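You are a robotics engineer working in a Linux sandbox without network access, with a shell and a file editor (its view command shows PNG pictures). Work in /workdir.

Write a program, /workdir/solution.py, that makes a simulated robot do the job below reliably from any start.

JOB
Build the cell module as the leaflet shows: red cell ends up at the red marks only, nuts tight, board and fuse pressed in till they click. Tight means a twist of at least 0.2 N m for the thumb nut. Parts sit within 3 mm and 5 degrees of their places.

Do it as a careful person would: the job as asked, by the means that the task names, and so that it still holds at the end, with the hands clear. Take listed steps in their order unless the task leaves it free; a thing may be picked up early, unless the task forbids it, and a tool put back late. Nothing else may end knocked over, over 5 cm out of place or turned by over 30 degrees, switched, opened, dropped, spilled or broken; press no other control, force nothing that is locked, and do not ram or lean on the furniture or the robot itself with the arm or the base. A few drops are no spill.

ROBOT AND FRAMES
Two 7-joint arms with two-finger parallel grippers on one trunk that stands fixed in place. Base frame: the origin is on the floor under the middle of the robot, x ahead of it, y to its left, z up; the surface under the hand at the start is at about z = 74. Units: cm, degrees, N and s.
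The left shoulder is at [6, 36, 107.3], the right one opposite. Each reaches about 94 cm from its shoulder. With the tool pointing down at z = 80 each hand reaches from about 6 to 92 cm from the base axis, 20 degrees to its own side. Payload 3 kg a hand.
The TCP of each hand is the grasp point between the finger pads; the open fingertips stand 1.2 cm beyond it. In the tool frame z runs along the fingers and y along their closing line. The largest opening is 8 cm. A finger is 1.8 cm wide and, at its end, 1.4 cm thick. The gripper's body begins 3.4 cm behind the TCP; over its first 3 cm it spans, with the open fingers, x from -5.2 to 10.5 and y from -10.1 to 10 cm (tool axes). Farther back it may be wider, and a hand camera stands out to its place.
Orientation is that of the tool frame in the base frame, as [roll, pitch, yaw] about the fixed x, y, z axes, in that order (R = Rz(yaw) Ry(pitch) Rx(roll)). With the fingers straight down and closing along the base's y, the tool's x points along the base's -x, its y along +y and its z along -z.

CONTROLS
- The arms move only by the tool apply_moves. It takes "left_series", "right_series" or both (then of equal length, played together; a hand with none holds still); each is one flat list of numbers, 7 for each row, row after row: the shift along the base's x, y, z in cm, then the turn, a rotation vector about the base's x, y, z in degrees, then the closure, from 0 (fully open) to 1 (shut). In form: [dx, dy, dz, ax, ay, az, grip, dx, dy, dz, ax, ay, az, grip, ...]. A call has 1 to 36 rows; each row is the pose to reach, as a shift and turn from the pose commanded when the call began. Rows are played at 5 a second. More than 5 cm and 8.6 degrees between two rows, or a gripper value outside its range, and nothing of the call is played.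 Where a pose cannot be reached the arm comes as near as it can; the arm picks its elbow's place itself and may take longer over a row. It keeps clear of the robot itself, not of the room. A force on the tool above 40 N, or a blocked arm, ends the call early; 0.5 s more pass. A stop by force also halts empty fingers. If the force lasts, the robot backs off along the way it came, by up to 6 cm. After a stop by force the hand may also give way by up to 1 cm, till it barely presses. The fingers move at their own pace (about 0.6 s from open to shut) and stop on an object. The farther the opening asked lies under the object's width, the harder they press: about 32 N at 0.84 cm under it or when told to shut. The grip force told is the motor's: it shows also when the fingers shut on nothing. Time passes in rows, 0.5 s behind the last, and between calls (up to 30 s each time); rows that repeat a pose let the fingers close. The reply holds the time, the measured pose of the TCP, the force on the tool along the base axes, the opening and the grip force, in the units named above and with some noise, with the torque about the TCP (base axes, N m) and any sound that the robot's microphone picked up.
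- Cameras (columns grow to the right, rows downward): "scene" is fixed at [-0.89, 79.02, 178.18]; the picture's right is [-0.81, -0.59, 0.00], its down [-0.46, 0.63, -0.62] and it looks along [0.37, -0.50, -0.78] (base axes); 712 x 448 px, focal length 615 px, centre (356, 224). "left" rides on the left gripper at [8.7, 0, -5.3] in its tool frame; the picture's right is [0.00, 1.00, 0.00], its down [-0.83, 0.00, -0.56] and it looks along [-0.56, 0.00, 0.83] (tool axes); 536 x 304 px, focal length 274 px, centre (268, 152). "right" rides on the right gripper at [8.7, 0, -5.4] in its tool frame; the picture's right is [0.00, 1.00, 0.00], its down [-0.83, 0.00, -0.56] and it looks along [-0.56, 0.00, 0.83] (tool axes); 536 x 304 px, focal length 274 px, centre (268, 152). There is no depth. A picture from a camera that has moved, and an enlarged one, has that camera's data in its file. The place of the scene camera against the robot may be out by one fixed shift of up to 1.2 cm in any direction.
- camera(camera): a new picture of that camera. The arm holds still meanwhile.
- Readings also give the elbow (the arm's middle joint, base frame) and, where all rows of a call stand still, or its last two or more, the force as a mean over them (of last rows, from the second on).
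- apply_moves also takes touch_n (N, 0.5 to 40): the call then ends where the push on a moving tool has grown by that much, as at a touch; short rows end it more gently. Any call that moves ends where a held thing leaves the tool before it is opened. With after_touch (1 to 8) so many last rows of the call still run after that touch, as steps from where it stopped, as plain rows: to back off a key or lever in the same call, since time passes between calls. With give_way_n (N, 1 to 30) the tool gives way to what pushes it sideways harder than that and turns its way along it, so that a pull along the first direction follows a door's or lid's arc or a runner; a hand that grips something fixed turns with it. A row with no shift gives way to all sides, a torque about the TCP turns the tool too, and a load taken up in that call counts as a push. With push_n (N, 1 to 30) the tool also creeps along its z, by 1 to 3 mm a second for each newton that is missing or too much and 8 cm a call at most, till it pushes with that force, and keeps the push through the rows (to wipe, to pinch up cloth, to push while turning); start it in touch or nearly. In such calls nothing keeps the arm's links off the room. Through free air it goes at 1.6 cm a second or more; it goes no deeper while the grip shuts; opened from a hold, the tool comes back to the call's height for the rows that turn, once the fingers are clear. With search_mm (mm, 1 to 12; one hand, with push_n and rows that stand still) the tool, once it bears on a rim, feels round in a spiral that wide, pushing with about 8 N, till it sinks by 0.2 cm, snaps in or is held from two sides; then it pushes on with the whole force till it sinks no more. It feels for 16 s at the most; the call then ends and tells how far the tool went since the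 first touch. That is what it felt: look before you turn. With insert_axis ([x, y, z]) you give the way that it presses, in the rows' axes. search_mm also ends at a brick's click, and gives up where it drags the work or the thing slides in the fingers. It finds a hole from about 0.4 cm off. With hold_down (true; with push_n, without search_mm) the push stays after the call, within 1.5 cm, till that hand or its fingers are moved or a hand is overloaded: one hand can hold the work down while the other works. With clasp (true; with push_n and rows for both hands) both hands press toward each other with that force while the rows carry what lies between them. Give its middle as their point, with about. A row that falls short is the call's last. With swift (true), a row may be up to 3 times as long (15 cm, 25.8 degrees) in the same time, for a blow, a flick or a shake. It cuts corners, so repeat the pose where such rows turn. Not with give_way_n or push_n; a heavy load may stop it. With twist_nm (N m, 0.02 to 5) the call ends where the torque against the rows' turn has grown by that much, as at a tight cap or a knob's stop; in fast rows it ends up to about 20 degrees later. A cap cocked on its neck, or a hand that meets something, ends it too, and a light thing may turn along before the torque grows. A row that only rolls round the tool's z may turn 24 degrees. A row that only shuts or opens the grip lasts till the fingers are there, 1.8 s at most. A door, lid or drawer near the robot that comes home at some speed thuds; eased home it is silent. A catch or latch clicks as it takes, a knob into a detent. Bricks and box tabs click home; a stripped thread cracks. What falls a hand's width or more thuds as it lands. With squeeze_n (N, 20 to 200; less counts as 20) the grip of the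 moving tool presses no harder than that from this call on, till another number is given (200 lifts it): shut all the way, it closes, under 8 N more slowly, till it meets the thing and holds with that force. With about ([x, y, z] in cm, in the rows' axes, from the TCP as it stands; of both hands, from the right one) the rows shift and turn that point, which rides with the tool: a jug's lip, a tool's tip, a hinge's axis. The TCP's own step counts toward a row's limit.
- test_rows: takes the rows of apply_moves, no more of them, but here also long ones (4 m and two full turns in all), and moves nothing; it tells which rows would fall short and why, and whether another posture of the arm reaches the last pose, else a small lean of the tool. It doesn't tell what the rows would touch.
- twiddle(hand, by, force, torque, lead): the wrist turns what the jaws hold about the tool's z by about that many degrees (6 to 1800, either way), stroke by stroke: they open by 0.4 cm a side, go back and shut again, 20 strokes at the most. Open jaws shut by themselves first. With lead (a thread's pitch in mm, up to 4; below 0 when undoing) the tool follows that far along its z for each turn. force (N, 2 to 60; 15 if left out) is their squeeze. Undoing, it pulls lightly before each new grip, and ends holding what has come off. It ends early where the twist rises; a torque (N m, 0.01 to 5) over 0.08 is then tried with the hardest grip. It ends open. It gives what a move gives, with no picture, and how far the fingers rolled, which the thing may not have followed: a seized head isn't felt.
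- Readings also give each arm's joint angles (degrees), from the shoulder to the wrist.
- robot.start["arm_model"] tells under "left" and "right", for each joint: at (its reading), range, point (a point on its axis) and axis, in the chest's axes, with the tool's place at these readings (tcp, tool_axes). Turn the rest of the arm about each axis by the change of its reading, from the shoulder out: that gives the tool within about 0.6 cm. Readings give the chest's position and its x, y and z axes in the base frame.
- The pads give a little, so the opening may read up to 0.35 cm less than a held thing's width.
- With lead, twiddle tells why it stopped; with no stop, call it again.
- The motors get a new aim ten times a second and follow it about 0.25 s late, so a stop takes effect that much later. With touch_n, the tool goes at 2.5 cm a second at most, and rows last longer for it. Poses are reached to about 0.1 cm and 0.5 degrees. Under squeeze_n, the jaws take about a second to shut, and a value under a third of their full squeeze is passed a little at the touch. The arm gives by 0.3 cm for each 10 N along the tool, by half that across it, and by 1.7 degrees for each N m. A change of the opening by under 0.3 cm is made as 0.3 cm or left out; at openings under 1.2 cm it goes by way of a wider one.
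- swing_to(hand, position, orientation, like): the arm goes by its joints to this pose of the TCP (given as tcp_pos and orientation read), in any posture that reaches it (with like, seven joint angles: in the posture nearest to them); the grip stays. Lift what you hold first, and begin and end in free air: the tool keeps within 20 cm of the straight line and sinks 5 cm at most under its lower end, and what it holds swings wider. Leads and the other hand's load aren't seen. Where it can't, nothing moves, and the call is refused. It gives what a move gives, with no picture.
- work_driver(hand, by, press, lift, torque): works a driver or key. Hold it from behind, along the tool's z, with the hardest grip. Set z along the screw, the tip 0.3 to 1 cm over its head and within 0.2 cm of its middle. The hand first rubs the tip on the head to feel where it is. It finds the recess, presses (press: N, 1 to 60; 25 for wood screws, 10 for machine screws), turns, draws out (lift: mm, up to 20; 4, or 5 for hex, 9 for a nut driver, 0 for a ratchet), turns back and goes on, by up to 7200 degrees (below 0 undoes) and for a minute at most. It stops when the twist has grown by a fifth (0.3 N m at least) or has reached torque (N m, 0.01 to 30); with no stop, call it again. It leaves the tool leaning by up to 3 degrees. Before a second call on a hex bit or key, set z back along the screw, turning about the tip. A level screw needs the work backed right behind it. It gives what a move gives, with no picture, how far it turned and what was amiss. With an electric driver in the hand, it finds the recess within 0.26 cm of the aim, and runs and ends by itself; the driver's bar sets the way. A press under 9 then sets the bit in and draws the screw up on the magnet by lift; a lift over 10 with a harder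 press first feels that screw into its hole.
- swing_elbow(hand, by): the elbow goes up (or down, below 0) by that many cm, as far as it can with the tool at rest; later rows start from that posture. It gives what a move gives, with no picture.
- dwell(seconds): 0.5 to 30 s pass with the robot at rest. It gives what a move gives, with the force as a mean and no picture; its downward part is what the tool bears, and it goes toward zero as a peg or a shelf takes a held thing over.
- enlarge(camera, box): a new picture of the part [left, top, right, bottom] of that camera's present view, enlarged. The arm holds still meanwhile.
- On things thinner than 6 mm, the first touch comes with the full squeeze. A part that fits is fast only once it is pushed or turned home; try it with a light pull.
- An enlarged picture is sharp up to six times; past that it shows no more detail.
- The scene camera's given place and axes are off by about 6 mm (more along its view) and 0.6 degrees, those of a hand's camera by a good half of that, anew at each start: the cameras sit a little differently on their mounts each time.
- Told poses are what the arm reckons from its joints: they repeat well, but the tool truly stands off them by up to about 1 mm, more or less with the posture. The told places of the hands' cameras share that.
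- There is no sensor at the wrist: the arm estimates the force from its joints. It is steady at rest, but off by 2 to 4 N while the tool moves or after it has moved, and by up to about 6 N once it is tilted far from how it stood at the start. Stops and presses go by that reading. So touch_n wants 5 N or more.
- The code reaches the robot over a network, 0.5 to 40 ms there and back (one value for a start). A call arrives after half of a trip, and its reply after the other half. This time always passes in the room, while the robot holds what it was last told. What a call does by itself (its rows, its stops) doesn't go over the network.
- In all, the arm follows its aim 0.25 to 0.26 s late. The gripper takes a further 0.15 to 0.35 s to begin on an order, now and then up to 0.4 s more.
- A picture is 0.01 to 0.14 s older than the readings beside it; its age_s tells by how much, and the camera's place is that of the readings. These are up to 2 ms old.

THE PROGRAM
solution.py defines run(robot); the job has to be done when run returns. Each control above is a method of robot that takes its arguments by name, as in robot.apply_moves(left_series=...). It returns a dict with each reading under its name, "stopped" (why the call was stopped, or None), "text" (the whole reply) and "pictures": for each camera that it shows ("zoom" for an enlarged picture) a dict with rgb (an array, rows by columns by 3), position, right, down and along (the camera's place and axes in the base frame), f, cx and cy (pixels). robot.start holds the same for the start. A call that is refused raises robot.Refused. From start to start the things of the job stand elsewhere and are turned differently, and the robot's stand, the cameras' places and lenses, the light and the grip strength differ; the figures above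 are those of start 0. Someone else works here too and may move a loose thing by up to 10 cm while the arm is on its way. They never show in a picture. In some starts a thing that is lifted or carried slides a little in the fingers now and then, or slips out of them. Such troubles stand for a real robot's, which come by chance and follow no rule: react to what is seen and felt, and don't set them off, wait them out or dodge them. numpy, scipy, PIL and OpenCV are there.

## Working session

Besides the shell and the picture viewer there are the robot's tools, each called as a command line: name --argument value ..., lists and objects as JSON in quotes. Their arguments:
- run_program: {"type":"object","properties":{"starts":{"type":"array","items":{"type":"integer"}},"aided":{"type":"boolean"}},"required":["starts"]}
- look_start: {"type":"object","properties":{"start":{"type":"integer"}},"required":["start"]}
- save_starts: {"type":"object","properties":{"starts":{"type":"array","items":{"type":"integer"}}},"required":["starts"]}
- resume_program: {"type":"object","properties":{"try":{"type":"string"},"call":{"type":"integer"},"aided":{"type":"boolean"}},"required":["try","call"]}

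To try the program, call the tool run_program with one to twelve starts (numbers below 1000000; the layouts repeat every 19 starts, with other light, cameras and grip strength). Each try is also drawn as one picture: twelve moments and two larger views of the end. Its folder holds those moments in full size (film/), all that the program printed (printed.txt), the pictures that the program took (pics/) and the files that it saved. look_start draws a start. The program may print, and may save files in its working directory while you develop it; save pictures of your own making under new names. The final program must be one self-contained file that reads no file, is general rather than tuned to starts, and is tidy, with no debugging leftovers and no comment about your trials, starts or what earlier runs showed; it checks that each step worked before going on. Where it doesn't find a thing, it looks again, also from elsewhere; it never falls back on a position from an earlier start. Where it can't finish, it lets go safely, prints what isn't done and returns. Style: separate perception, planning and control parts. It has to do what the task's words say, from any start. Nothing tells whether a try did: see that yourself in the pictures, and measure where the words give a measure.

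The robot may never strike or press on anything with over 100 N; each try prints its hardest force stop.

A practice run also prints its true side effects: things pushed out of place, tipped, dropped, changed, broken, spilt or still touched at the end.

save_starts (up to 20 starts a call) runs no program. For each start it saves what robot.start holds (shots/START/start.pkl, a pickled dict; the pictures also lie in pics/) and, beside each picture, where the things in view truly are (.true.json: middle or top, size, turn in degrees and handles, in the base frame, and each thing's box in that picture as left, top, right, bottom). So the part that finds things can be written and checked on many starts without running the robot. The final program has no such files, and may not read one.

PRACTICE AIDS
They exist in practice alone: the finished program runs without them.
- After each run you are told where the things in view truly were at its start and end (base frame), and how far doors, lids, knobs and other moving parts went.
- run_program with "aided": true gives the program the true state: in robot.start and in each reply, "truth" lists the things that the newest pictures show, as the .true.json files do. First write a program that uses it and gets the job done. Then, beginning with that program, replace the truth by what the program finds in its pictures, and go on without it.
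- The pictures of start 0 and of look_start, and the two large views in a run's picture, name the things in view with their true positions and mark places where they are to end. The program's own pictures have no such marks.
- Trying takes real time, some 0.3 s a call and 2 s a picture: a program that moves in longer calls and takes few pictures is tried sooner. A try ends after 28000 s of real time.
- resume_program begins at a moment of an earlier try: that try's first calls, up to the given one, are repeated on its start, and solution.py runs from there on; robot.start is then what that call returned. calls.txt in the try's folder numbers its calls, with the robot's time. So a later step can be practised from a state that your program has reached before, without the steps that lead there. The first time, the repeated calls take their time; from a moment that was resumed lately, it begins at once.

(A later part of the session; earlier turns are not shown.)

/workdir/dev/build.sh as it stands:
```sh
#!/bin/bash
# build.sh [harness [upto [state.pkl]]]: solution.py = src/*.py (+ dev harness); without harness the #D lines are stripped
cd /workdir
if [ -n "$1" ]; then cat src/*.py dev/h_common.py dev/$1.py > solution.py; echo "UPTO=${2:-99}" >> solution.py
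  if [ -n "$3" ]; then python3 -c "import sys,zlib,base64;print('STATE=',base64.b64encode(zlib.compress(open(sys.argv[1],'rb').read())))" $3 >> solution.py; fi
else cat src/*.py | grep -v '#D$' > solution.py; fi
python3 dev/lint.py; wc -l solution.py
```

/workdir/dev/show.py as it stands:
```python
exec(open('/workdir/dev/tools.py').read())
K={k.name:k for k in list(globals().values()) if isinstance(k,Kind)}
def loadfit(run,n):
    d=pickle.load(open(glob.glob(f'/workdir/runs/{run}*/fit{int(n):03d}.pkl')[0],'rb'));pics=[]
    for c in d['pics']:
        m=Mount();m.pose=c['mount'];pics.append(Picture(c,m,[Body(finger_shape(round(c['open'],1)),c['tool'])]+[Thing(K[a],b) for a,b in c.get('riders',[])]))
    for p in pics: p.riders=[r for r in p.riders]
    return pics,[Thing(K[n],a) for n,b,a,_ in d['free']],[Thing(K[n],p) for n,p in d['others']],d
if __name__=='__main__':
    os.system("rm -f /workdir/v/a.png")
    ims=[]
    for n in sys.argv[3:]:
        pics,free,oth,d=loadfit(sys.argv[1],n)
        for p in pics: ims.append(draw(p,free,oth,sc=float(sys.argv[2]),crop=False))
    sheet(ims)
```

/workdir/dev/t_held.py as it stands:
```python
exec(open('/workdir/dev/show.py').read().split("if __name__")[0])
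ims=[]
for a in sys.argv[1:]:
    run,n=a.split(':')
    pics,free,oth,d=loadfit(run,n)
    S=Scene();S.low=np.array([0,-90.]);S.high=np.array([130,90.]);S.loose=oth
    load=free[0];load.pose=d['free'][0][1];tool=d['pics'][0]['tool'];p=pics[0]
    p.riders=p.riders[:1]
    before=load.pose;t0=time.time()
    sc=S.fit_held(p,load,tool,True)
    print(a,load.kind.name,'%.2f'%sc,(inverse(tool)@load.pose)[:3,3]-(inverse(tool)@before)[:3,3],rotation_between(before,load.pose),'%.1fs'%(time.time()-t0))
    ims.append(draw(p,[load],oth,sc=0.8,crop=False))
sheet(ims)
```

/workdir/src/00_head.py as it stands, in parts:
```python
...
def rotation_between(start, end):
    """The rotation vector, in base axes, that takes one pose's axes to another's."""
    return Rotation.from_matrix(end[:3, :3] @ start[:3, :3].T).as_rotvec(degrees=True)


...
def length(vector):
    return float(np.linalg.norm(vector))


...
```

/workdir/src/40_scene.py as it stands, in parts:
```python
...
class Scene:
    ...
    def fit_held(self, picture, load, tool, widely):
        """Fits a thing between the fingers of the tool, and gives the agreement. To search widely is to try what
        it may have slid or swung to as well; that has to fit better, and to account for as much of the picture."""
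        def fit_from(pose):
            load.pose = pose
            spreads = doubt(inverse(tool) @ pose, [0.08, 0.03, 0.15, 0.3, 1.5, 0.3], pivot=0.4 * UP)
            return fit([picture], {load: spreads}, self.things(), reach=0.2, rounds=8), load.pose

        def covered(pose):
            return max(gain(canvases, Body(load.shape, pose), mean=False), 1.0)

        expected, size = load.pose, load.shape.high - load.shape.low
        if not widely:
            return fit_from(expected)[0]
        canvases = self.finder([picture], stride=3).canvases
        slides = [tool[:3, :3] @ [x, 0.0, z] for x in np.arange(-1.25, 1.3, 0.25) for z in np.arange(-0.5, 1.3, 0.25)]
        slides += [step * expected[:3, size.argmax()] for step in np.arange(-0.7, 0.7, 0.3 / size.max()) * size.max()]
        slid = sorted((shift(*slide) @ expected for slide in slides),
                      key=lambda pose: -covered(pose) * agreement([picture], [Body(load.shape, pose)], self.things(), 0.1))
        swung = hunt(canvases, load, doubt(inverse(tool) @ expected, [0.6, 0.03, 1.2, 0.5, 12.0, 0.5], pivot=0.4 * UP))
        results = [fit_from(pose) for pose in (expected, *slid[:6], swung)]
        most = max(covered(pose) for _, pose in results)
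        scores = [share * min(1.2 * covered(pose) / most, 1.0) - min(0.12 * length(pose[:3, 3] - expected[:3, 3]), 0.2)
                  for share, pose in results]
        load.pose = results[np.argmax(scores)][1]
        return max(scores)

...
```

View /workdir/v/a.png

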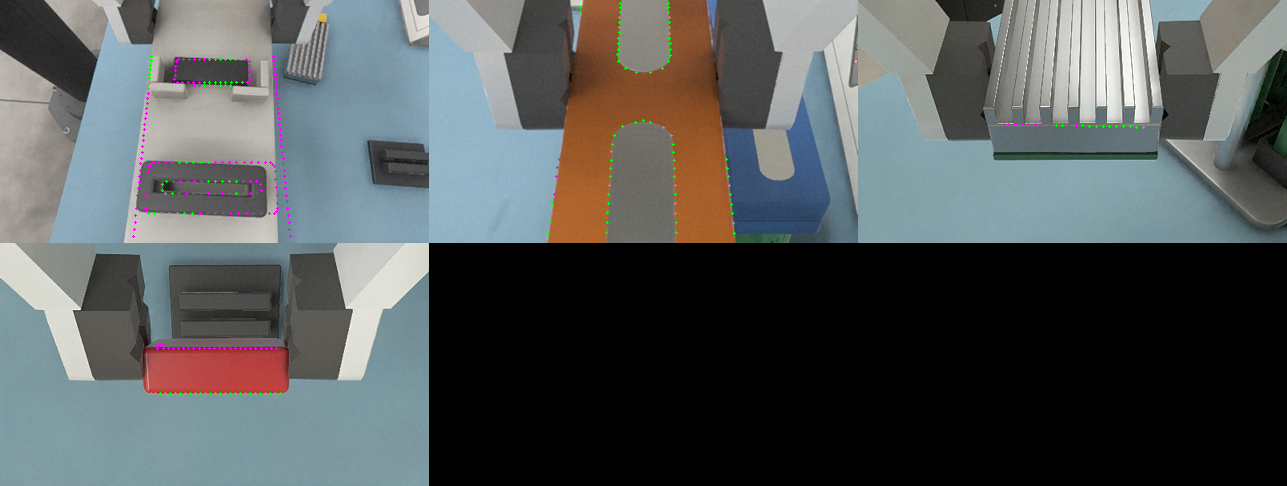

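```bash
cd /workdir; grep -n -B6 -A6 "hold 0\.[0-4]" runs/061_start4[236]/log.txt | cut -c1-170 | head -90
```

```text
runs/061_start42/log.txt-126-== recover 1 call 439
runs/061_start42/log.txt-127-   shares [0.94 0.86 0.79 0.86 0.85 0.94 0.79 0.8 ]
runs/061_start42/log.txt-128-   loose [('clamp bar', 62.1, -27.5, 74.1, 0), ('long strip', 44.0, -15.6, 74.0, 0), ('short strip', 54.1, -27.7, 74.0, 0), ('cell', 83.3, 30
runs/061_start42/log.txt-129-== 12  cell 1 of the short row call 462 real 444
runs/061_start42/log.txt-130-  strange 0.0  [68]  look cell 3 share 0.74 [-0.05  0.03 -0.  ] [83.26 30.75 75.11] 90 [0.58]
runs/061_start42/log.txt-131-  gripped left 7.08 [0. 0. 0.] 2 [  7.  -90.   -0.   -0.   -7.5   0.    0.    1.7] [-0.02  0.05 -0.04]
runs/061_start42/log.txt:132:  [69]  hold 0.29 [ 0.02  0.01 -0.03] [0.   0.04 0.  ]
runs/061_start42/log.txt:133:  [70]  [71]  [72]  [73]  [74]  [75]  [76]  hold 0.28 [0.25 0.01 0.19] [-0.02  0.03  0.01]
runs/061_start42/log.txt-134-   call 486 apply_moves STOP stopped in row 34 (left hand): touch | sound None
runs/061_start42/log.txt-135-  put down True 0.47465048661777587
runs/061_start42/log.txt-136-== 12  cell 1 of the short row call 488 real 485
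runs/061_start42/log.txt-137-  strange 0.0  [77]  look cell 3 share 0.85 [-0.02  0.19  0.05] [68.98 41.19 75.1 ] 89 [0.59]
runs/061_start42/log.txt-138-  gripped left 2.02 [0.  0.  2.4] 2 [  2.1 180.  -30.    0.    0.    0.    0.    0. ] [-0.04 -0.02 -0.04]
runs/061_start42/log.txt-139-  [78]  hold 0.72 [0.1  0.01 0.05] [ 0.01 -0.07  0.02]
--
runs/061_start42/log.txt-155-  seat False 0.06 [-3.4, -1.8, 5.9] [0.02 0.06]
runs/061_start42/log.txt-156-  [87]  inspect 2 0.94 short strip [-0.01  0.03 -0.01 -0.32  0.31  0.22]
runs/061_start42/log.txt-157-== 14  orange strip call 572 real 534
runs/061_start42/log.txt-158-  strange 0.0  [88]  look long strip 1 share 0.88 [0.05 0.08 0.01] [ 44.07 -15.52  74.  ] 0 [0.77 0.77 0.75]
runs/061_start42/log.txt-159-  gripped right 2.67 [7.7 0.  1.9] 0 [  2.8 180.    0.    0.    0.    0.    0.    1.9] [ 0.01 -0.    0.  ]
runs/061_start42/log.txt-160-  [89]  place base 2 0.77 [-0.02  0.09  0.03 -0.   -0.   -0.01]
runs/061_start42/log.txt:161:  [90]  hold 0.42 [ 0.   -0.03  0.04] [0.01 0.13 0.15]
runs/061_start42/log.txt-162-  [91]  [92]  [93]  [94]  [95]  [96]  [97]  hold 0.50 [-0.48 -0.03  0.  ] [ 0.01 -0.19  0.11]
runs/061_start42/log.txt-163-   call 598 apply_moves STOP stopped in row 4 (right hand): touch | sound None
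runs/061_start42/log.txt-164-  seat True -0.09 [0.6, -1.7, 2.8] [-0.04  0.03]
runs/061_start42/log.txt-165-  [98]  inspect 2 0.11 long strip [-0.13  0.15  0.   -0.03  0.18 -0.2 ]
runs/061_start42/log.txt-166-Looking again for the long strip, which is not in its seat.
runs/061_start42/log.txt-167-== recover 1 call 606
--
runs/061_start42/log.txt-253-   wring 40 {'twist_nm': 0.32000000000000006} 34.8 2.44 True [0.4, -2.4, 3.6] 0.05000000000001137
runs/061_start42/log.txt-254-   call 970 apply_moves STOP stopped in row 3 (right hand): the torque grew by the amount asked; the commanded pose is now the measured one |
runs/061_start42/log.txt-255-   wring 40 {'twist_nm': 0.32000000000000006} 35.4 2.44 True [-3.1, -0.5, 2.2] 0.05000000000001137
runs/061_start42/log.txt-256-== 18  board call 972 real 1219
runs/061_start42/log.txt-257-  strange 0.0  [124]  look board 1 share 0.80 [-0.12  0.09  0.05] [ 75.72 -27.41  74.16] 0 [-0.12 -0.08  0.64]
runs/061_start42/log.txt-258-  gripped right 3.34 [-2.4  0.   0.6] 1 [  3.4 -90.   -0.    8.4  -0.    0.    0.    1.8] [0.   0.04 0.09]
runs/061_start42/log.txt:259:  [125]  hold 0.45 [ 0.01  0.01 -0.01] [ 0.1   0.14 -0.09]
runs/061_start42/log.txt-260-  [126]  [127]  [128]  [129]  [130]  [131]  [132]  hold 0.69 [ 0.05 -0.01  0.18] [ 0.06  0.14 -0.06]
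runs/061_start42/log.txt-261-  strange 0.0   call 990 apply_moves STOP stopped in row 9 (right hand): touch | sound None
runs/061_start42/log.txt-262-  put down True 0.29694281541635803
runs/061_start42/log.txt-263-== 18  board call 992 real 1234
runs/061_start42/log.txt-264-  strange 0.0  [133]  look board 1 share 0.50 [0.08 0.04 0.03] [ 59.08 -22.96  74.03] 0 [-0.22 -0.25  0.52]
runs/061_start42/log.txt-265-  gripped right 3.34 [0.  0.  1.3] 0 [  3.4 180.    0.    0.    0.    0.    0.    1. ] [-0.03 -0.01 -0.04]
--
runs/061_start43/log.txt-130-  [78]  hold 0.78 [-0.03 -0.01  0.1 ] [ 0.02  0.53 -0.02]
runs/061_start43/log.txt-131-  seat False -0.04 [-0.7, 0.0, 3.4] [0.08 0.01]
runs/061_start43/log.txt-132-  [79]  inspect 2 0.83 long strip [ 0.05  0.03  0.02  0.54  0.43 -0.1 ]
runs/061_start43/log.txt-133-== 15  clamp bar call 457 real 388
runs/061_start43/log.txt-134-  strange 0.0  [80]  look clamp bar 1 share 0.87 [-0.07 -0.06  0.  ] [ 69.67 -44.55  73.96] 0 [0.73 0.73 0.8 ]
runs/061_start43/log.txt-135-  gripped right 4.83 [0.  0.  0.5] 1 [ 4.8 90.  16.5 37.8  0.  -0.   0.   4.1] [-0.02  0.05 -0.06]
runs/061_start43/log.txt:136:  [81]  hold 0.04 [ 0.    0.   -0.03] [-0.01  0.12  0.01]
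runs/061_start43/log.txt:137:  [82]  [83]  [84]  [85]  [86]  [87]  [88]  hold 0.18 [1.08 0.03 0.4 ] [-0.09 -0.14  0.09]
runs/061_start43/log.txt-138-  put down False 0.0031562816172368002
runs/061_start43/log.txt-139-== 15  clamp bar call 476 real 421
runs/061_start43/log.txt-140-  strange 0.0  [89]  look clamp bar 3 share 0.42 [ 0.02 -1.07  2.06] [ 53.02 -31.74  76.06] 180 [1.09 1.09 0.97]
runs/061_start43/log.txt-141-== 15  clamp bar call 487 real 426
runs/061_start43/log.txt-142-  gripped right 4.73 [0.  0.  0.5] 1 [ 4.8 90.  -0.   0.   0.   0.1  0.   0.6] [-0.07  0.03  0.  ]
runs/061_start43/log.txt:143:  [90]  hold 0.06 [-0.   -0.01 -0.07] [ 0.01  0.3  -0.09]
runs/061_start43/log.txt-144-  [91]  [92]  [93]  [94]  [95]  [96]  [97]  hold 0.68 [-0.5  -0.01  1.29] [ 0.02  0.04 -0.02]
runs/061_start43/log.txt-145-  taken over 4.76 4.82 [2.1, -1.2, -0.1] [0.9, 1.4, 3.3]
runs/061_start43/log.txt-146-== 15  clamp bar call 508 real 447
runs/061_start43/log.txt:147:  [98]  hold 0.21 [-0.01  0.02  0.19] [-0.02 -0.41  0.27]
runs/061_start43/log.txt:148:  [99]  [100]  [101]  [102]  [103]  [104]  [105]  hold 0.22 [0.25 0.02 0.21] [-0.02 -0.23  0.29]
runs/061_start43/log.txt-149-   call 515 apply_moves STOP stopped in row 30 (left hand): touch | sound None
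runs/061_start43/log.txt-150-  put down True 0.9999999999999858
runs/061_start43/log.txt-151-== 15  clamp bar call 517 real 456
runs/061_start43/log.txt-152-  strange 4.4Looking again for a thing that was moved.
runs/061_start43/log.txt-153-== recover 1 call 523
runs/061_start43/log.txt-154-   shares [0.5  0.78 0.74 0.69 0.72]
--
runs/061_start46/log.txt-217-   call 796 apply_moves STOP stopped in row 4 (right hand): the torque grew by the amount asked; the commanded pose is now the measured one |
runs/061_start46/log.txt-218-   wring 40 {'twist_nm': 0.32000000000000006} 24.7 2.48 True [-0.8, 1.2, 0.4] 0.03999999999999204
runs/061_start46/log.txt-219-   wring 80 {'push_n': 15.0} 24.6 2.48 False [1.1, -1.0, 15.7] -0.1600000000000108
runs/061_start46/log.txt-220-== 18  board call 805 real 940
runs/061_start46/log.txt-221-  strange 0.0  [101]  look board 1 share 0.59 [-0.11 -0.15  0.03] [ 63.97 -32.45  73.98] 0 [-0.15 -0.19  0.56]
runs/061_start46/log.txt-222-  gripped right 3.36 [3.  0.  0.6] 1 [ 3.4 90.  -0.  -0.  -0.   0.   0.   1.3] [-0.05 -0.02 -0.01]
runs/061_start46/log.txt:223:  [102]  hold 0.33 [-0.01  0.01 -0.02] [ 0.05  0.13 -0.07]
runs/061_start46/log.txt-224-  [103]  [104]  [105]  [106]  [107]  [108]  [109]  hold 0.57 [ 0.74  0.07 -3.48] [  0.15 -50.03  -0.2 ]
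runs/061_start46/log.txt-225-  strange 0.0   call 823 apply_moves STOP stopped in row 15 (right hand): touch | sound None
runs/061_start46/log.txt-226-Looking again for what the right hand met on its way down.
runs/061_start46/log.txt-227-== recover 1 call 823
runs/061_start46/log.txt-228-   shares [0.77]
runs/061_start46/log.txt-229-   loose [('fuse', 75.9, -36.7, 74.5, 85)]
--
runs/061_start46/log.txt-269-   shares [0.96]
runs/061_start46/log.txt-270-   loose [('fuse', 66.5, -31.2, 74.5, 92)]
runs/061_start46/log.txt-271-== 19  fuse call 1038 real 1171
runs/061_start46/log.txt-272-  strange 0.0  [114]  look fuse 3 share 0.92 [-0.03 -0.17 -0.02] [ 66.47 -31.33  74.43] 91 [0.21]
runs/061_start46/log.txt-273-  gripped right 2.8 [0.  0.  1.8] 2 [  2.9 180.  -32.    0.    0.    0.    0.    0. ] [ 0.02 -0.01 -0.01]
runs/061_start46/log.txt-274-  [115]  place fuse stand 2 0.99 [-0.07 -0.19  0.03 -0.    0.   -0.04]
runs/061_start46/log.txt:275:  [116]  hold 0.47 [-0.01 -0.   -0.04] [ 0.1   0.01 -0.09]
```

```bash
cd /workdir; cat dev/show2.py; python3 dev/show2.py 1.2 061_start46:102,103 061_start43:81,90,98; sed -n 45,84p src/12_parts.py
```

```text
# show2.py scale RUN:n[,n] ...
exec(open('/workdir/dev/show.py').read().split("if __name__")[0])
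os.system("rm -f /workdir/v/a.png");ims=[]
for a in sys.argv[2:]:
    run,ns=a.split(':')
    for n in ns.split(','):
        pics,free,oth,d=loadfit(run,n)
        for p in pics: ims.append(draw(p,free,oth,sc=float(sys.argv[1]),crop=False))
sheet(ims)
    for x in first_link + 2 * PITCH * np.arange(3):
        prisms.append(box(x - 1.78, x + 1.78, -0.52, 0.52, STRIP_HEIGHT - 0.04, STRIP_HEIGHT, "silver", corner=0.51))
    return prisms


def long_strip_prisms():
    """x points away from the end with the copper square."""
    square = box(-8.3, -6.6, -0.85, 0.85, STRIP_HEIGHT - 0.04, STRIP_HEIGHT, "copper")
    return strip_prisms(8.8, -1.5 * PITCH, "orange") + blunt(square)


def bar_prisms():
    """x points to the end with the fuse holder."""
    top = BAR_HEIGHT
    prisms = [box(-11.35, 11.35, -BAR_WIDTH / 2, BAR_WIDTH / 2, 0.0, top, "white", corner=0.8),
              box(-5.94, -4.97, -1.39, 1.39, top, PAD_TOP, "black"), box(0.9, 1.87, -1.39, 1.39, top, PAD_TOP, "black"),
              box(-4.97, -3.89, -1.15, 1.15, top, top + FILM, "yellow"),
              box(HOLDER_X - 0.67, HOLDER_X + 0.67, -1.78, 1.78, top, HOLDER_TOP, "black", corner=0.15),
              box(HOLDER_X - 0.16, HOLDER_X + 0.16, -1.35, 1.35, HOLDER_TOP, HOLDER_TOP + FILM, "hole")]
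    prisms += [disc(x, 0, 0.35, top, top + FILM, "hole") for x in (-STUD_X, STUD_X)]
    for along, across in itertools.product((-1, 1), repeat=2):
        for (x0, x1), (y0, y1) in (((4.26, 4.56), (0.8, 2.05)), ((3.2, 4.26), (1.75, 2.05))):
            prisms += blunt(box(*sorted(BOARD_X + along * np.array([x0, x1])), *sorted([across * y0, across * y1]),
                                top, 1.74, "white"))
    return prisms


def board_prisms():
    """x points away from the yellow connector."""
    half = BOARD_WIDTH / 2
    return [box(-4.19, 4.19, -half, half, 0.0, 0.19, "pcb"), box(-2.58, 4.19, -half, half, 0.19, BOARD_HEIGHT, "fins"),
            box(-4.01, -2.89, -1.39, 1.39, 0.19, 1.07, "yellow", corner=0.08)]


def fuse_prisms():
    """The origin is where the blades leave the body; they point along -z."""
    return [box(-1.44, 1.44, -0.43, 0.43, 0.03, FUSE_HEIGHT - 0.03, "red", corner=0.1),
            box(0.46, 1.24, -0.04, 0.04, -BLADE_LENGTH, 0.03, "silver"),
            box(-1.24, -0.46, -0.04, 0.04, -BLADE_LENGTH, 0.03, "silver")]
```

View /workdir/v/a.png

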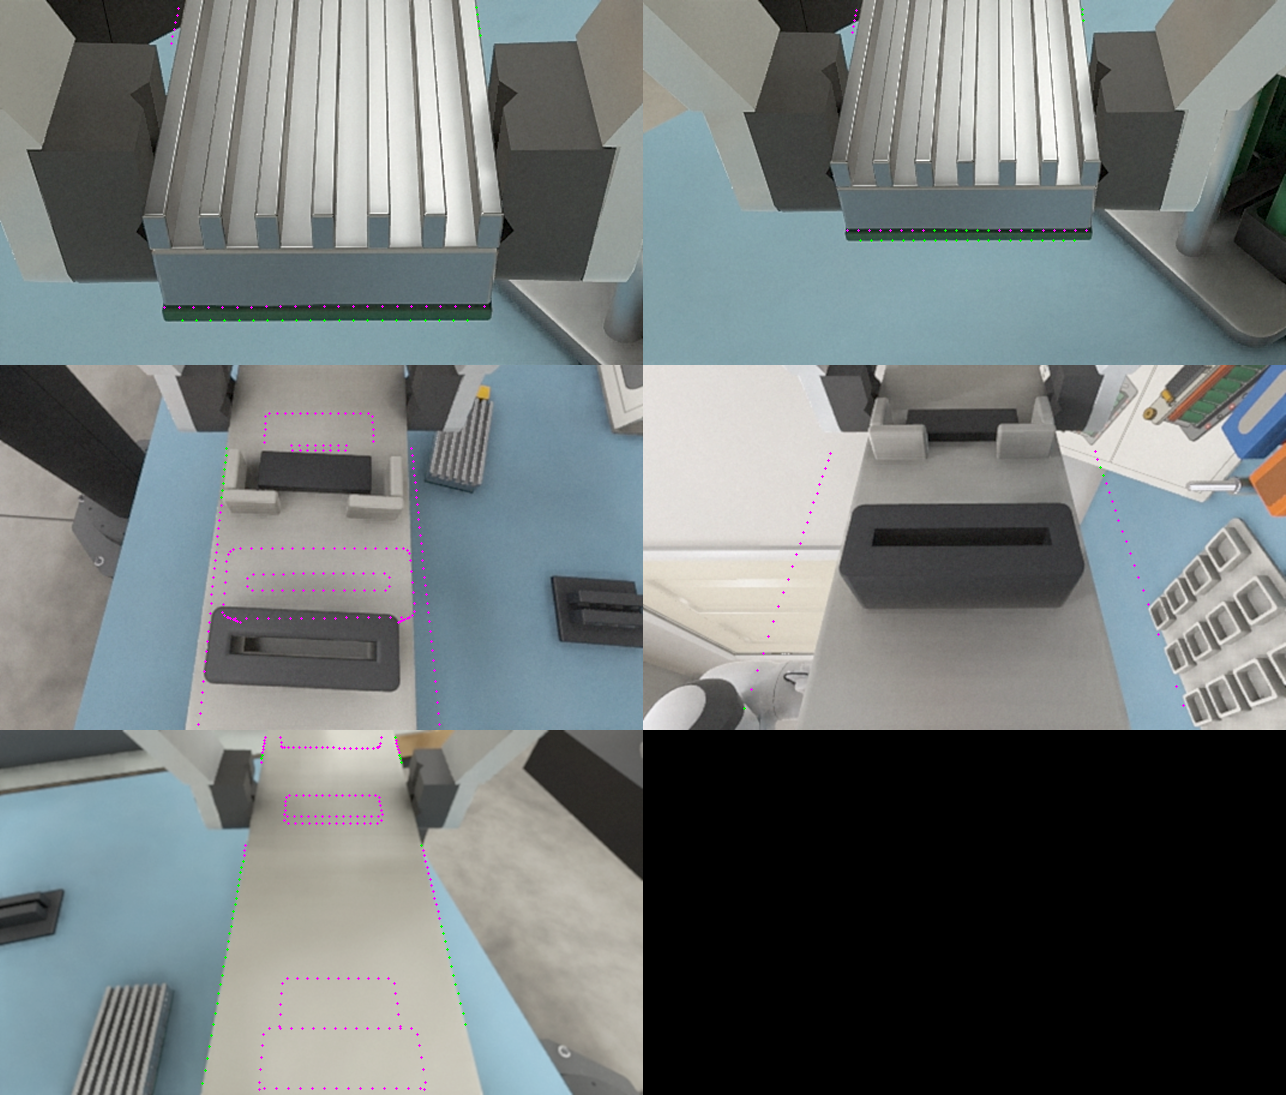

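```bash
cd /workdir; cat > /tmp/e.py <<'EOF'
import sys;sys.path.insert(0,'/workdir/dev');from ed import *
sub('40','''        scores = [share * min(1.2 * covered(pose) / most, 1.0) - min(0.12 * length(pose[:3, 3] - expected[:3, 3]), 0.2)
                  for share, pose in results]''','''        scores = [share * min(1.2 * covered(pose) / most, 1.0) - min(0.12 * length(pose[:3, 3] - expected[:3, 3]), 0.2)
                  - length(rotation_between(expected, pose)) / 200 for share, pose in results]''')
EOF
python3 /tmp/e.py; python3 dev/t_held.py 061_start43:82 061_start42:91 061_start46:103 061_start46:117; dev/build.sh h2; cat dev/sum.sh
```

```text
061_start43:82 clamp bar 0.18 [1.081 0.026 0.4  ] [ 0.134  0.07  -0.113] 2.2s
061_start42:91 long strip 0.80 [ 9.527  0.008 -0.002] [ 0.3   -0.01  -0.347] 1.8s
061_start46:103 board 0.55 [-0.241 -0.027  0.099] [ 0.924  0.774 -0.063] 1.4s
061_start46:117 fuse 0.79 [-0.008 -0.114  0.156] [-4.564 -0.544  0.086] 0.8s
UNDEFINED PRE in run 2536
2556 solution.py
#!/bin/bash
# sum.sh RUN: the setbacks of each start
cd /workdir; for d in runs/$1_*; do f=$d/log.txt; [ -f $f ] || f=$d/printed.txt; awk -v d=$d '/^== [0-9]/{cur=$0} /Looking again|Could not/{c=cur; sub(/ real.*/,"",c); sub(/call/,"|",c); print d, c, "|", $0}' $f | sed 's/runs\/[0-9]*_start//; s/Looking again for//; s/  */ /g' | cut -c1-150; done | awk -F'|' '{k=$1 $3; if(k==p){n++} else {if(p!="")print q, (n>1?"x"n:""); n=1; p=k; q=$0}} END{print q, (n>1?"x"n:"")}'
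```

run_program --starts '[41,48,49,50,51,52,53,54]' --aided true

```text
start 41: the program ran to its end; ended at 1597 s after 909 calls; force stops 0; side effects: none; picture: runs/062_start41/film.png
truly, at the start (base frame, cm): battery base middle [50.6, -13.8, 79.4], turned 83.0 degrees; battery cell middle [47.5, 14.0, 77.9], turned 90.0 degrees; battery cell middle [37.5, 10.0, 77.9], turned 137.0 degrees; battery cell middle [59.9, 12.2, 75.0], turned 92.0 degrees; battery cell middle [42.5, 14.0, 77.9], turned -129.0 degrees; battery cell middle [31.2, 19.1, 77.5], turned -4.0 degrees; battery cell middle [47.5, 6.0, 77.9], turned -35.0 degrees; battery cell middle [42.5, 6.0, 77.9], turned 12.0 degrees; battery cell middle [42.5, 27.0, 77.5], turned -7.0 degrees; battery cell middle [37.5, 6.0, 77.9], turned 106.0 degrees; battery cell middle [51.1, 1.1, 77.5], turned -9.0 degrees; battery cell middle [42.5, 10.0, 77.9], turned -160.0 degrees; battery cell middle [37.5, 14.0, 77.9], turned -113.0 degrees; battery cell middle [47.5, 18.0, 77.9], turned -66.0 degrees; long contact strip middle [34.6, -24.9, 74.7], turned -122.0 degrees; short contact strip middle [33.6, -44.4, 74.7], turned -105.0 degrees
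truly, at the end (base frame, cm): battery base middle [50.7, -13.9, 79.4], turned 83.0 degrees; battery cell middle [49.1, -11.2, 78.2], turned 58.0 degrees; battery cell middle [48.2, -18.7, 78.2], turned -151.0 degrees; battery cell middle [48.5, -16.2, 78.2], turned -41.0 degrees; battery cell middle [51.7, -21.6, 78.2], turned 5.0 degrees; battery cell middle [47.9, -21.1, 78.2], turned -1.0 degrees; battery cell middle [49.4, -8.7, 78.2], turned -167.0 degrees; battery cell middle [48.8, -13.7, 78.2], turned -87.0 degrees; long contact strip middle [52.6, -14.2, 81.9], turned 83.0 degrees; short contact strip middle [48.6, -14.9, 81.8], turned -97.0 degrees; clamp bar middle [50.7, -14.0, 83.6], turned 83.0 degrees; thumb nut middle [49.5, -24.1, 84.2], turned -99.0 degrees; thumb nut middle [51.9, -3.8, 84.1], turned 136.0 degrees; protection board middle [50.4, -16.0, 84.4], turned 83.0 degrees; fuse middle [51.3, -8.5, 85.1], turned 83.0 degrees; fuse block middle [55.0, -49.0, 74.8], turned -90.0 degrees
END call 909 real 987 recoveries 1 []

start 48: the program ran to its end; ended at 1628 s after 935 calls; force stops 0; side effects: none; picture: runs/062_start48/film.png
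truly, at the start (base frame, cm): battery base middle [56.4, 0.8, 79.4], turned -89.0 degrees; battery cell middle [52.5, 29.0, 77.9], turned 90.0 degrees; battery cell middle [42.5, 25.0, 77.9], turned 137.0 degrees; battery cell middle [65.7, 29.8, 77.5], turned -83.0 degrees; battery cell middle [47.5, 29.0, 77.9], turned -129.0 degrees; battery cell middle [42.5, 33.0, 77.9], turned -82.0 degrees; battery cell middle [52.5, 21.0, 77.9], turned -35.0 degrees; battery cell middle [43.0, 5.5, 77.5], turned -69.0 degrees; battery cell middle [59.0, 38.5, 77.5], turned -173.0 degrees; battery cell middle [42.5, 21.0, 77.9], turned 106.0 degrees; battery cell middle [58.2, 15.3, 77.5], turned 56.0 degrees; battery cell middle [47.5, 25.0, 77.9], turned -160.0 degrees; battery cell middle [42.5, 29.0, 77.9], turned -113.0 degrees; battery cell middle [52.5, 33.0, 77.9], turned -66.0 degrees; long contact strip middle [38.3, -32.0, 74.7], turned 86.0 degrees; short contact strip middle [44.5, -10.9, 74.7], turned -90.0 degrees
truly, at the end (base frame, cm): battery base middle [56.5, 0.8, 79.4], turned -89.0 degrees; battery cell middle [58.2, 8.3, 78.2], turned -56.0 degrees; battery cell middle [58.4, 0.8, 78.2], turned 124.0 degrees; battery cell middle [54.5, 3.2, 78.2], turned -111.0 degrees; battery cell middle [58.6, -4.2, 78.2], turned -157.0 degrees; battery cell middle [58.4, 3.3, 78.2], turned -110.0 degrees; battery cell middle [54.4, 5.7, 78.2], turned -48.0 degrees; battery cell middle [54.7, -1.8, 78.2], turned -68.0 degrees; battery cell middle [54.6, 0.7, 78.2], turned 102.0 degrees; battery cell middle [54.3, 8.1, 78.2], turned 42.0 degrees; battery cell middle [54.7, -4.3, 78.2], turned 172.0 degrees; battery cell middle [54.8, -6.8, 78.2], turned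 -142.0 degrees; battery cell middle [58.3, 5.7, 78.2], turned -94.0 degrees; long contact strip middle [54.6, 0.7, 81.8], turned -88.0 degrees; short contact strip middle [58.4, 2.1, 81.8], turned -89.0 degrees; clamp bar middle [56.6, 0.8, 83.6], turned -89.0 degrees
END call 935 real 1074 recoveries 2 []

start 49: the program ran to its end; ended at 2015 s after 1186 calls; force stops 0; side effects: none; picture: runs/062_start49/film.png
truly, at the start (base frame, cm): battery base middle [59.1, -5.4, 79.4], turned -92.0 degrees; battery cell middle [65.4, 29.6, 77.5], turned 48.0 degrees; battery cell middle [47.5, 15.0, 77.9], turned 137.0 degrees; battery cell middle [69.6, 17.1, 75.0], turned 90.0 degrees; battery cell middle [52.5, 19.0, 77.9], turned -129.0 degrees; battery cell middle [54.9, 32.4, 77.5], turned -102.0 degrees; battery cell middle [57.5, 11.0, 77.9], turned -35.0 degrees; battery cell middle [52.5, 11.0, 77.9], turned 12.0 degrees; battery cell middle [73.1, 21.3, 77.5], turned -46.0 degrees; battery cell middle [47.5, 11.0, 77.9], turned 106.0 degrees; battery cell middle [62.5, 11.0, 77.9], turned 153.0 degrees; battery cell middle [52.5, 15.0, 77.9], turned -160.0 degrees; battery cell middle [38.8, 18.3, 77.5], turned 73.0 degrees; battery cell middle [57.5, 23.0, 77.9], turned -66.0 degrees; long contact strip middle [45.4, -22.9, 74.7], turned 52.0 degrees; short contact strip middle [46.4, -42.1, 74.7], turned 91.0 degrees
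truly, at the end (base frame, cm): battery base middle [58.9, -5.4, 79.4], turned -92.0 degrees; battery cell middle [57.2, 2.1, 78.2], turned 26.0 degrees; battery cell middle [57.1, -0.3, 78.2], turned -148.0 degrees; battery cell middle [57.1, -2.8, 78.2], turned -134.0 degrees; battery cell middle [56.8, -10.3, 78.2], turned -53.0 degrees; battery cell middle [56.9, -7.8, 78.2], turned 136.0 degrees; battery cell middle [56.9, -5.3, 78.2], turned -177.0 degrees; battery cell middle [56.8, -12.7, 78.2], turned 56.0 degrees; long contact strip middle [57.0, -5.3, 81.8], turned -92.0 degrees; short contact strip middle [60.9, -4.2, 81.8], turned 88.0 degrees; clamp bar middle [59.0, -5.3, 83.6], turned -92.0 degrees; thumb nut middle [58.6, -15.5, 84.1], turned -33.0 degrees; thumb nut middle [59.3, 4.8, 84.1], turned 104.0 degrees; protection board middle [59.1, -3.3, 84.4], turned -92.0 degrees; fuse middle [58.8, -10.9, 85.1], turned 88.0 degrees; fuse block middle [65.0, -44.0, 74.8], turned -90.0 degrees
END call 1186 real 1259 recoveries 7 []

start 50: the program ran to its end; ended at 1288 s after 719 calls; force stops 0; side effects: none; picture: runs/062_start50/film.png
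truly, at the start (base frame, cm): battery base middle [64.8, -13.6, 79.4], turned -95.0 degrees; battery cell middle [63.3, 14.4, 77.9], turned 87.0 degrees; battery cell middle [53.1, 10.8, 77.9], turned 134.0 degrees; battery cell middle [68.1, 10.1, 77.9], turned -179.0 degrees; battery cell middle [58.3, 14.6, 77.9], turned -132.0 degrees; battery cell middle [52.7, 26.7, 77.5], turned -144.0 degrees; battery cell middle [62.9, 6.4, 77.9], turned -38.0 degrees; battery cell middle [57.9, 6.6, 77.9], turned 9.0 degrees; battery cell middle [73.1, 26.4, 77.5], turned -113.0 degrees; battery cell middle [53.0, 6.8, 77.9], turned 103.0 degrees; battery cell middle [69.8, 0.0, 75.5], turned -150.0 degrees; battery cell middle [58.1, 10.6, 77.9], turned -163.0 degrees; battery cell middle [48.3, 19.5, 77.5], turned -33.0 degrees; battery cell middle [63.5, 18.4, 77.9], turned -69.0 degrees; long contact strip middle [45.2, -42.6, 74.7], turned -81.0 degrees; short contact strip middle [46.3, -24.8, 74.7], turned 134.0 degrees
truly, at the end (base frame, cm): battery base middle [64.8, -13.6, 79.4], turned -95.0 degrees; battery cell middle [63.4, -6.0, 78.2], turned 68.0 degrees; battery cell middle [72.0, -13.5, 75.0], turned -1.0 degrees; battery cell middle [62.6, -15.9, 78.2], turned 162.0 degrees; battery cell middle [66.4, -18.7, 78.2], turned -167.0 degrees; battery cell middle [66.6, -16.3, 78.2], turned -178.0 degrees; battery cell middle [62.5, -18.4, 78.2], turned -56.0 degrees; battery cell middle [62.2, -20.9, 78.2], turned -11.0 degrees; battery cell middle [67.2, -8.8, 78.2], turned 140.0 degrees; battery cell middle [63.3, -8.5, 78.2], turned 99.0 degrees; battery cell middle [66.9, -11.3, 78.2], turned 46.0 degrees; battery cell middle [62.9, -13.4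, 78.2], turned 178.0 degrees; battery cell middle [63.1, -11.0, 78.2], turned -53.0 degrees; battery cell middle [66.8, -13.8, 78.2], turned -88.0 degrees; long contact strip middle [45.2, -42.6, 74.7], turned -81.0 degrees; short contact strip middle [46.3, -24.8, 74.7], turned 134.0 degrees
END call 719 real 1099 recoveries 10 ['cell 1 of the short row']

start 51: the program ran to its end; ended at 1479 s after 830 calls; force stops 0; side effects: none; picture: runs/062_start51/film.png
truly, at the start (base frame, cm): battery base middle [53.3, -3.6, 79.4], turned 2.0 degrees; battery cell middle [49.2, 42.7, 77.5], turned -23.0 degrees; battery cell middle [46.1, 21.9, 77.9], turned 137.0 degrees; battery cell middle [61.1, 21.9, 77.9], turned -176.0 degrees; battery cell middle [51.1, 25.9, 77.9], turned -129.0 degrees; battery cell middle [40.8, 39.8, 77.5], turned 31.0 degrees; battery cell middle [56.1, 17.9, 77.9], turned -35.0 degrees; battery cell middle [51.1, 17.9, 77.9], turned 12.0 degrees; battery cell middle [60.9, 42.0, 77.5], turned -121.0 degrees; battery cell middle [46.1, 17.9, 77.9], turned 106.0 degrees; battery cell middle [67.2, 28.7, 77.5], turned -24.0 degrees; battery cell middle [51.1, 21.9, 77.9], turned -160.0 degrees; battery cell middle [46.1, 25.9, 77.9], turned -113.0 degrees; battery cell middle [56.1, 29.9, 77.9], turned -66.0 degrees; long contact strip middle [40.9, -29.5, 74.7], turned 79.0 degrees; short contact strip middle [48.2, -24.2, 74.7], turned -89.0 degrees
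truly, at the end (base frame, cm): battery base middle [53.1, -3.6, 79.4], turned 2.0 degrees; battery cell middle [45.7, -5.8, 78.2], turned -97.0 degrees; battery cell middle [53.0, -1.6, 78.2], turned 93.0 degrees; battery cell middle [60.5, -5.2, 78.2], turned 171.0 degrees; battery cell middle [45.6, -1.9, 78.2], turned -28.0 degrees; battery cell middle [50.5, -1.7, 78.2], turned -2.0 degrees; battery cell middle [55.4, -1.6, 78.2], turned -149.0 degrees; battery cell middle [48.1, -1.8, 78.2], turned 108.0 degrees; battery cell middle [58.0, -1.4, 78.2], turned -95.0 degrees; long contact strip middle [53.1, -5.4, 81.9], turned 2.0 degrees; short contact strip middle [51.8, -1.6, 81.8], turned 2.0 degrees; clamp bar middle [53.0, -3.5, 83.6], turned 2.0 degrees; thumb nut middle [63.3, -3.2, 84.1], turned -156.0 degrees; thumb nut middle [42.9, -3.9, 84.1], turned 47.0 degrees; protection board middle [51.0, -3.6, 84.4], turned 2.0 degrees; fuse middle [58.6, -3.2, 85.1], turned 2.0 degrees
END call 830 real 918 recoveries 2 []

start 52: the program ran to its end; ended at 971 s after 647 calls; force stops 0; side effects: none; picture: runs/062_start52/film.png
truly, at the start (base frame, cm): battery base middle [46.4, -4.3, 79.4], turned -86.0 degrees; battery cell middle [49.9, 34.9, 77.5], turned 118.0 degrees; battery cell middle [37.5, 20.0, 77.9], turned 137.0 degrees; battery cell middle [52.5, 20.0, 77.9], turned -176.0 degrees; battery cell middle [42.5, 24.0, 77.9], turned -129.0 degrees; battery cell middle [36.6, 39.7, 77.5], turned -169.0 degrees; battery cell middle [47.5, 16.0, 77.9], turned -35.0 degrees; battery cell middle [34.3, 9.2, 77.5], turned 30.0 degrees; battery cell middle [61.9, 30.5, 77.5], turned -41.0 degrees; battery cell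 middle [37.5, 16.0, 77.9], turned 106.0 degrees; battery cell middle [60.9, 25.3, 77.5], turned -74.0 degrees; battery cell middle [42.5, 20.0, 77.9], turned -160.0 degrees; battery cell middle [37.5, 24.0, 77.9], turned -113.0 degrees; battery cell middle [47.5, 28.0, 77.9], turned -66.0 degrees; long contact strip middle [32.4, -33.7, 74.7], turned -94.0 degrees; short contact strip middle [41.3, -30.1, 74.7], turned -93.0 degrees
truly, at the end (base frame, cm): battery base middle [46.4, -4.3, 79.4], turned -86.0 degrees; battery cell middle [48.5, -6.6, 78.2], turned 78.0 degrees; battery cell middle [48.0, 0.8, 78.2], turned 127.0 degrees; battery cell middle [44.9, -11.9, 78.2], turned 143.0 degrees; battery cell middle [44.0, 0.4, 78.2], turned -155.0 degrees; battery cell middle [47.7, 3.2, 78.2], turned 151.0 degrees; battery cell middle [44.4, -4.5, 78.2], turned -60.0 degrees; battery cell middle [43.8, 2.9, 78.2], turned 35.0 degrees; battery cell middle [44.3, -2.0, 78.2], turned -81.0 degrees; battery cell middle [48.3, -4.2, 78.2], turned 95.0 degrees; battery cell middle [44.6, -6.9, 78.2], turned -114.0 degrees; battery cell middle [44.8, -9.5, 78.2], turned 175.0 degrees; battery cell middle [48.1, -1.6, 78.2], turned -139.0 degrees; battery cell middle [48.7, -9.1, 78.2], turned -107.0 degrees; long contact strip middle [27.5, -35.9, 74.7], turned -93.0 degrees; short contact strip middle [48.2, -2.9, 81.8], turned -85.0 degrees
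END call 647 real 742 recoveries 7 ['orange strip']

start 53: the program ran to its end; ended at 1503 s after 871 calls; force stops 0; side effects: none; picture: runs/062_start53/film.png
truly, at the start (base frame, cm): battery base middle [52.0, -6.9, 79.4], turned -93.0 degrees; battery cell middle [49.2, 35.6, 77.5], turned -125.0 degrees; battery cell middle [43.8, 18.2, 77.9], turned 137.0 degrees; battery cell middle [58.8, 18.1, 77.9], turned -176.0 degrees; battery cell middle [48.8, 22.2, 77.9], turned -129.0 degrees; battery cell middle [42.7, 36.7, 77.5], turned 174.0 degrees; battery cell middle [53.7, 14.2, 77.9], turned -35.0 degrees; battery cell middle [48.4, 7.7, 75.4], turned 1.0 degrees; battery cell middle [68.4, 25.6, 77.5], turned 126.0 degrees; battery cell middle [43.7, 14.2, 77.9], turned 106.0 degrees; battery cell middle [65.4, 20.3, 77.5], turned 166.0 degrees; battery cell middle [48.8, 18.2, 77.9], turned -160.0 degrees; battery cell middle [34.5, 15.9, 77.5], turned 146.0 degrees; battery cell middle [53.8, 26.2, 77.9], turned -66.0 degrees; long contact strip middle [37.2, -27.3, 74.7], turned 81.0 degrees; short contact strip middle [45.2, -35.2, 74.7], turned -82.0 degrees
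truly, at the end (base frame, cm): battery base middle [52.1, -6.9, 79.4], turned -93.0 degrees; battery cell middle [50.3, -4.4, 78.2], turned -173.0 degrees; battery cell middle [50.1, -6.9, 78.2], turned 119.0 degrees; battery cell middle [49.7, -14.3, 78.2], turned 151.0 degrees; battery cell middle [54.4, 0.4, 78.2], turned 15.0 degrees; battery cell middle [50.0, -9.2, 78.2], turned 94.0 degrees; battery cell middle [49.9, -11.8, 78.2], turned 88.0 degrees; battery cell middle [50.5, 0.6, 78.2], turned 149.0 degrees; battery cell middle [50.4, -1.9, 78.2], turned -178.0 degrees; long contact strip middle [50.2, -6.8, 81.8], turned -93.0 degrees; short contact strip middle [54.1, -5.8, 81.8], turned -93.0 degrees; clamp bar middle [52.1, -6.9, 83.6], turned -93.0 degrees; thumb nut middle [52.6, 3.3, 84.1], turned -163.0 degrees; thumb nut middle [51.5, -17.1, 84.1], turned 20.0 degrees; protection board middle [52.3, -4.9, 84.4], turned -93.0 degrees; fuse middle [52.0, -12.4, 85.1], turned -93.0 degrees
END call 871 real 948 recoveries 1 []

start 54: the program ran to its end; ended at 1567 s after 906 calls; force stops 0; side effects: none; picture: runs/062_start54/film.png
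truly, at the start (base frame, cm): battery base middle [66.4, -16.8, 79.4], turned -87.0 degrees; battery cell middle [62.5, 14.0, 77.9], turned 90.0 degrees; battery cell middle [52.5, 10.0, 77.9], turned 137.0 degrees; battery cell middle [67.5, 10.0, 77.9], turned -176.0 degrees; battery cell middle [57.5, 14.0, 77.9], turned -129.0 degrees; battery cell middle [53.0, 25.4, 77.5], turned 99.0 degrees; battery cell middle [62.5, 6.0, 77.9], turned -35.0 degrees; battery cell middle [61.1, -0.2, 77.5], turned -100.0 degrees; battery cell middle [67.5, 18.0, 77.9], turned 59.0 degrees; battery cell middle [52.5, 6.0, 77.9], turned 106.0 degrees; battery cell middle [68.1, 0.4, 77.5], turned 157.0 degrees; battery cell middle [57.5, 10.0, 77.9], turned -160.0 degrees; battery cell middle [43.4, 3.1, 77.5], turned 102.0 degrees; battery cell middle [62.5, 18.0, 77.9], turned -66.0 degrees; long contact strip middle [44.4, -34.1, 74.7], turned -73.0 degrees; short contact strip middle [51.2, -54.9, 74.7], turned 110.0 degrees
truly, at the end (base frame, cm): battery base middle [66.3, -16.8, 79.4], turned -87.0 degrees; battery cell middle [68.4, -19.3, 78.2], turned 62.0 degrees; battery cell middle [68.3, -16.7, 78.2], turned 106.0 degrees; battery cell middle [68.2, -14.3, 78.2], turned 172.0 degrees; battery cell middle [68.5, -21.6, 78.2], turned -157.0 degrees; battery cell middle [67.9, -9.3, 78.2], turned 102.0 degrees; battery cell middle [64.4, -16.9, 78.2], turned -52.0 degrees; battery cell middle [64.7, -24.3, 78.2], turned -112.0 degrees; battery cell middle [64.1, -9.5, 78.2], turned 32.0 degrees; battery cell middle [64.7, -21.8, 78.2], turned 80.0 degrees; battery cell middle [64.3, -14.4, 78.2], turned 142.0 degrees; battery cell middle [64.2, -11.9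, 78.2], turned -171.0 degrees; battery cell middle [64.5, -19.3, 78.2], turned 80.0 degrees; battery cell middle [68.0, -11.8, 78.2], turned -93.0 degrees; long contact strip middle [64.5, -16.9, 81.9], turned -88.0 degrees; short contact strip middle [68.3, -15.5, 81.8], turned 93.0 degrees
END call 906 real 1015 recoveries 4 []
```

```bash
cd /workdir; dev/sum.sh 062; W=220; sed -n '/== 13/,$p' runs/062_start52/log.txt | cut -c1-260 | head -70
```

```text
41 == 15 clamp bar | 531 | strange 81.6 a thing that was moved. 
48 == 0 cell 7 of the long row | 57 | the cell, which slipped out of the fingers. 
48 == 12 cell 1 of the short row | 407 | the cell, which slipped out of the fingers. 
49 == 4 cell 3 of the long row | 153 | the cell, which slipped out of the fingers. x2
49 == 6 cell 1 of the long row | 275 | the cell, which slipped out of the fingers. 
49 == 12 cell 1 of the short row | 558 | the cell, which slipped out of the fingers. 
49 == 15 clamp bar | 741 | the room round the clamp bar. x2
49 == 18 board | 1034 | strange 3.9 a thing that was moved. 
50 == 7 cell 6 of the short row | 252 | the cell, which slipped out of the fingers. 
50 == 10 cell 3 of the short row | 363 | the cell, which slipped out of the fingers. x2
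50 == 12 cell 1 of the short row | 561 | a way to take the cell. x8
51 == 0 cell 7 of the long row | 57 | the cell, which slipped out of the fingers. 
51 == 16 first nut | 499 | the nut, which is not in its seat. 
52 == 14 orange strip | 402 | the long strip. 
52 == 14 orange strip | 444 | a view of the long strip. x7
53 == 15 clamp bar | 507 | the clamp bar. 
54 == 2 cell 5 of the long row | 103 | the cell, which slipped out of the fingers. 
54 == 5 cell 2 of the long row | 208 | the cell, which slipped out of the fingers. 
54 == 7 cell 6 of the short row | 291 | the cell, which slipped out of the fingers. 
54 == 12 cell 1 of the short row | 450 | the cell, which slipped out of the fingers. 
== 13  blue strip call 368 real 341
  strange 0.0  [102]  look short strip 1 share 0.54 [-0.06 -0.01  0.01] [ 41.28 -30.14  74.01] 0 [0.66]
  gripped right 2.67 [0.  0.  1.9] 0 [2.8 0.  0.  0.  0.  0.  0.  0. ] [0.   0.01 0.01]
  [103]  place base 2 0.94 [ 0.04  0.02 -0.    0.   -0.    0.02]
  [104]  hold 0.85 [-0.03  0.    0.01] [-0.03 -0.6  -0.12]
   call 394 apply_moves STOP stopped in row 3 (right hand): touch | sound None
  seat True 0.15 [-2.7, -0.5, 2.6] [0.03 0.04]
  [105]  inspect 2 0.97 short strip [ 0.03 -0.    0.05 -0.4   0.07  0.17]
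== 14  orange strip call 402 real 359
  strange 0.0  [106]  look long strip 1 share 0.91 [-0.16  0.02  0.05] [ 32.39 -33.68  74.05] 0 [0.79 0.79 0.78]
  gripped right 0.0 [0.  0.  0.7] 1 [ 2.8 90.  38.5 -4.2 -0.   0.   0.   2.2] [-0.04 -0.03  0.08]
Looking again for the long strip.
== recover 1 call 413
   shares [0.95 0.96 0.88 0.98 0.72 0.78]
  [107]  inspect 2 0.96 short strip [ 0.   -0.02  0.   -0.4  -0.11  0.16]
   loose [('clamp bar', 47.8, -33.1, 74.0, 0), ('long strip', 27.6, -35.9, 74.0, 0), ('board', 53.9, -26.0, 74.0, 0), ('fuse', 62.4, -42.7, 74.8, 102), ('nut', 35.5, -3.5, 74.0, 0), ('nut', 34.6, 2.2, 74.0, 0)]
== 14  orange strip call 444 real 424
Looking again for a view of the long strip.
== recover 2 call 445
   shares [0.81 0.89 0.87 0.97 0.79 0.81]
  [108]  inspect 2 0.96 short strip [-0.    0.01 -0.05 -0.67 -0.1   0.17]
   loose [('clamp bar', 47.7, -33.1, 74.1, 0), ('long strip', 27.6, -35.9, 74.0, 0), ('board', 53.9, -25.9, 74.1, 0), ('fuse', 62.3, -42.7, 74.9, 104), ('nut', 34.5, 2.2, 74.0, 0), ('nut', 35.4, -3.4, 74.0, 0)]
== 14  orange strip call 476 real 471
Looking again for a view of the long strip.
== recover 3 call 477
   shares [0.95 0.98 0.9  0.98 0.71 0.75]
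  [109]  inspect 2 0.96 short strip [-0.01 -0.   -0.07 -0.77 -0.15  0.22]
   loose [('clamp bar', 47.8, -33.1, 74.0, 0), ('long strip', 27.6, -35.9, 74.0, 0), ('board', 53.9, -26.0, 74.0, 0), ('fuse', 62.4, -42.7, 75.0, 105), ('nut', 35.5, -3.5, 74.0, 0), ('nut', 34.6, 2.2, 74.0, 0)]
== 14  orange strip call 510 real 534
Looking again for a view of the long strip.
== recover 4 call 511
   shares [0.94 0.97 0.89 0.97 0.76 0.77]
  [110]  inspect 2 0.96 short strip [-0.01  0.01 -0.07 -0.59 -0.18  0.18]
   loose [('clamp bar', 47.8, -33.1, 74.1, 0), ('long strip', 27.6, -35.9, 74.0, 0), ('board', 53.9, -26.0, 74.0, 0), ('fuse', 62.3, -42.7, 75.0, 107), ('nut', 35.5, -3.4, 74.0, 0), ('nut', 34.6, 2.2, 74.0, 0)]
== 14  orange strip call 542 real 596
Looking again for a view of the long strip.
== recover 5 call 543
   shares [0.8  0.9  0.88 0.97 0.84 0.78]
  [111]  inspect 2 0.96 short strip [-0.    0.03 -0.09 -0.82 -0.18  0.12]
   loose [('clamp bar', 47.7, -33.1, 74.1, 0), ('long strip', 27.6, -35.9, 74.0, 0), ('board', 54.0, -26.0, 74.0, 0), ('fuse', 62.3, -42.7, 75.1, 108), ('nut', 35.4, -3.4, 74.0, 0), ('nut', 34.6, 2.2, 74.0, 0)]
== 14  orange strip call 574 real 641
Looking again for a view of the long strip.
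== recover 6 call 575
   shares [0.95 0.97 0.89 0.97 0.74 0.74]
  [112]  inspect 2 0.96 short strip [-0.01  0.01 -0.06 -0.83 -0.2   0.12]
   loose [('clamp bar', 47.8, -33.1, 74.0, 0), ('long strip', 27.6, -35.9, 74.0, 0), ('board', 53.9, -26.0, 74.0, 0), ('fuse', 62.3, -42.7, 75.1, 107), ('nut', 35.5, -3.5, 74.0, 0), ('nut', 34.6, 2.1, 74.0, 0)]
== 14  orange strip call 608 real 690
Looking again for a view of the long strip.
== recover 7 call 609
   shares [0.95 0.96 0.86 0.97 0.77 0.77]
  [113]  inspect 2 0.97 short strip [-0.01 -0.01 -0.05 -0.79 -0.21  0.14]
   loose [('clamp bar', 47.8, -33.1, 74.0, 0), ('long strip', 27.6, -35.9, 74.0, 0), ('board', 53.9, -26.0, 74.0, 0), ('fuse', 62.4, -42.7, 75.1, 107), ('nut', 35.5, -3.5, 74.0, 0), ('nut', 34.6, 2.2, 74.0, 0)]
== 14  orange strip call 640 real 734
Looking again for a view of the long strip.
```

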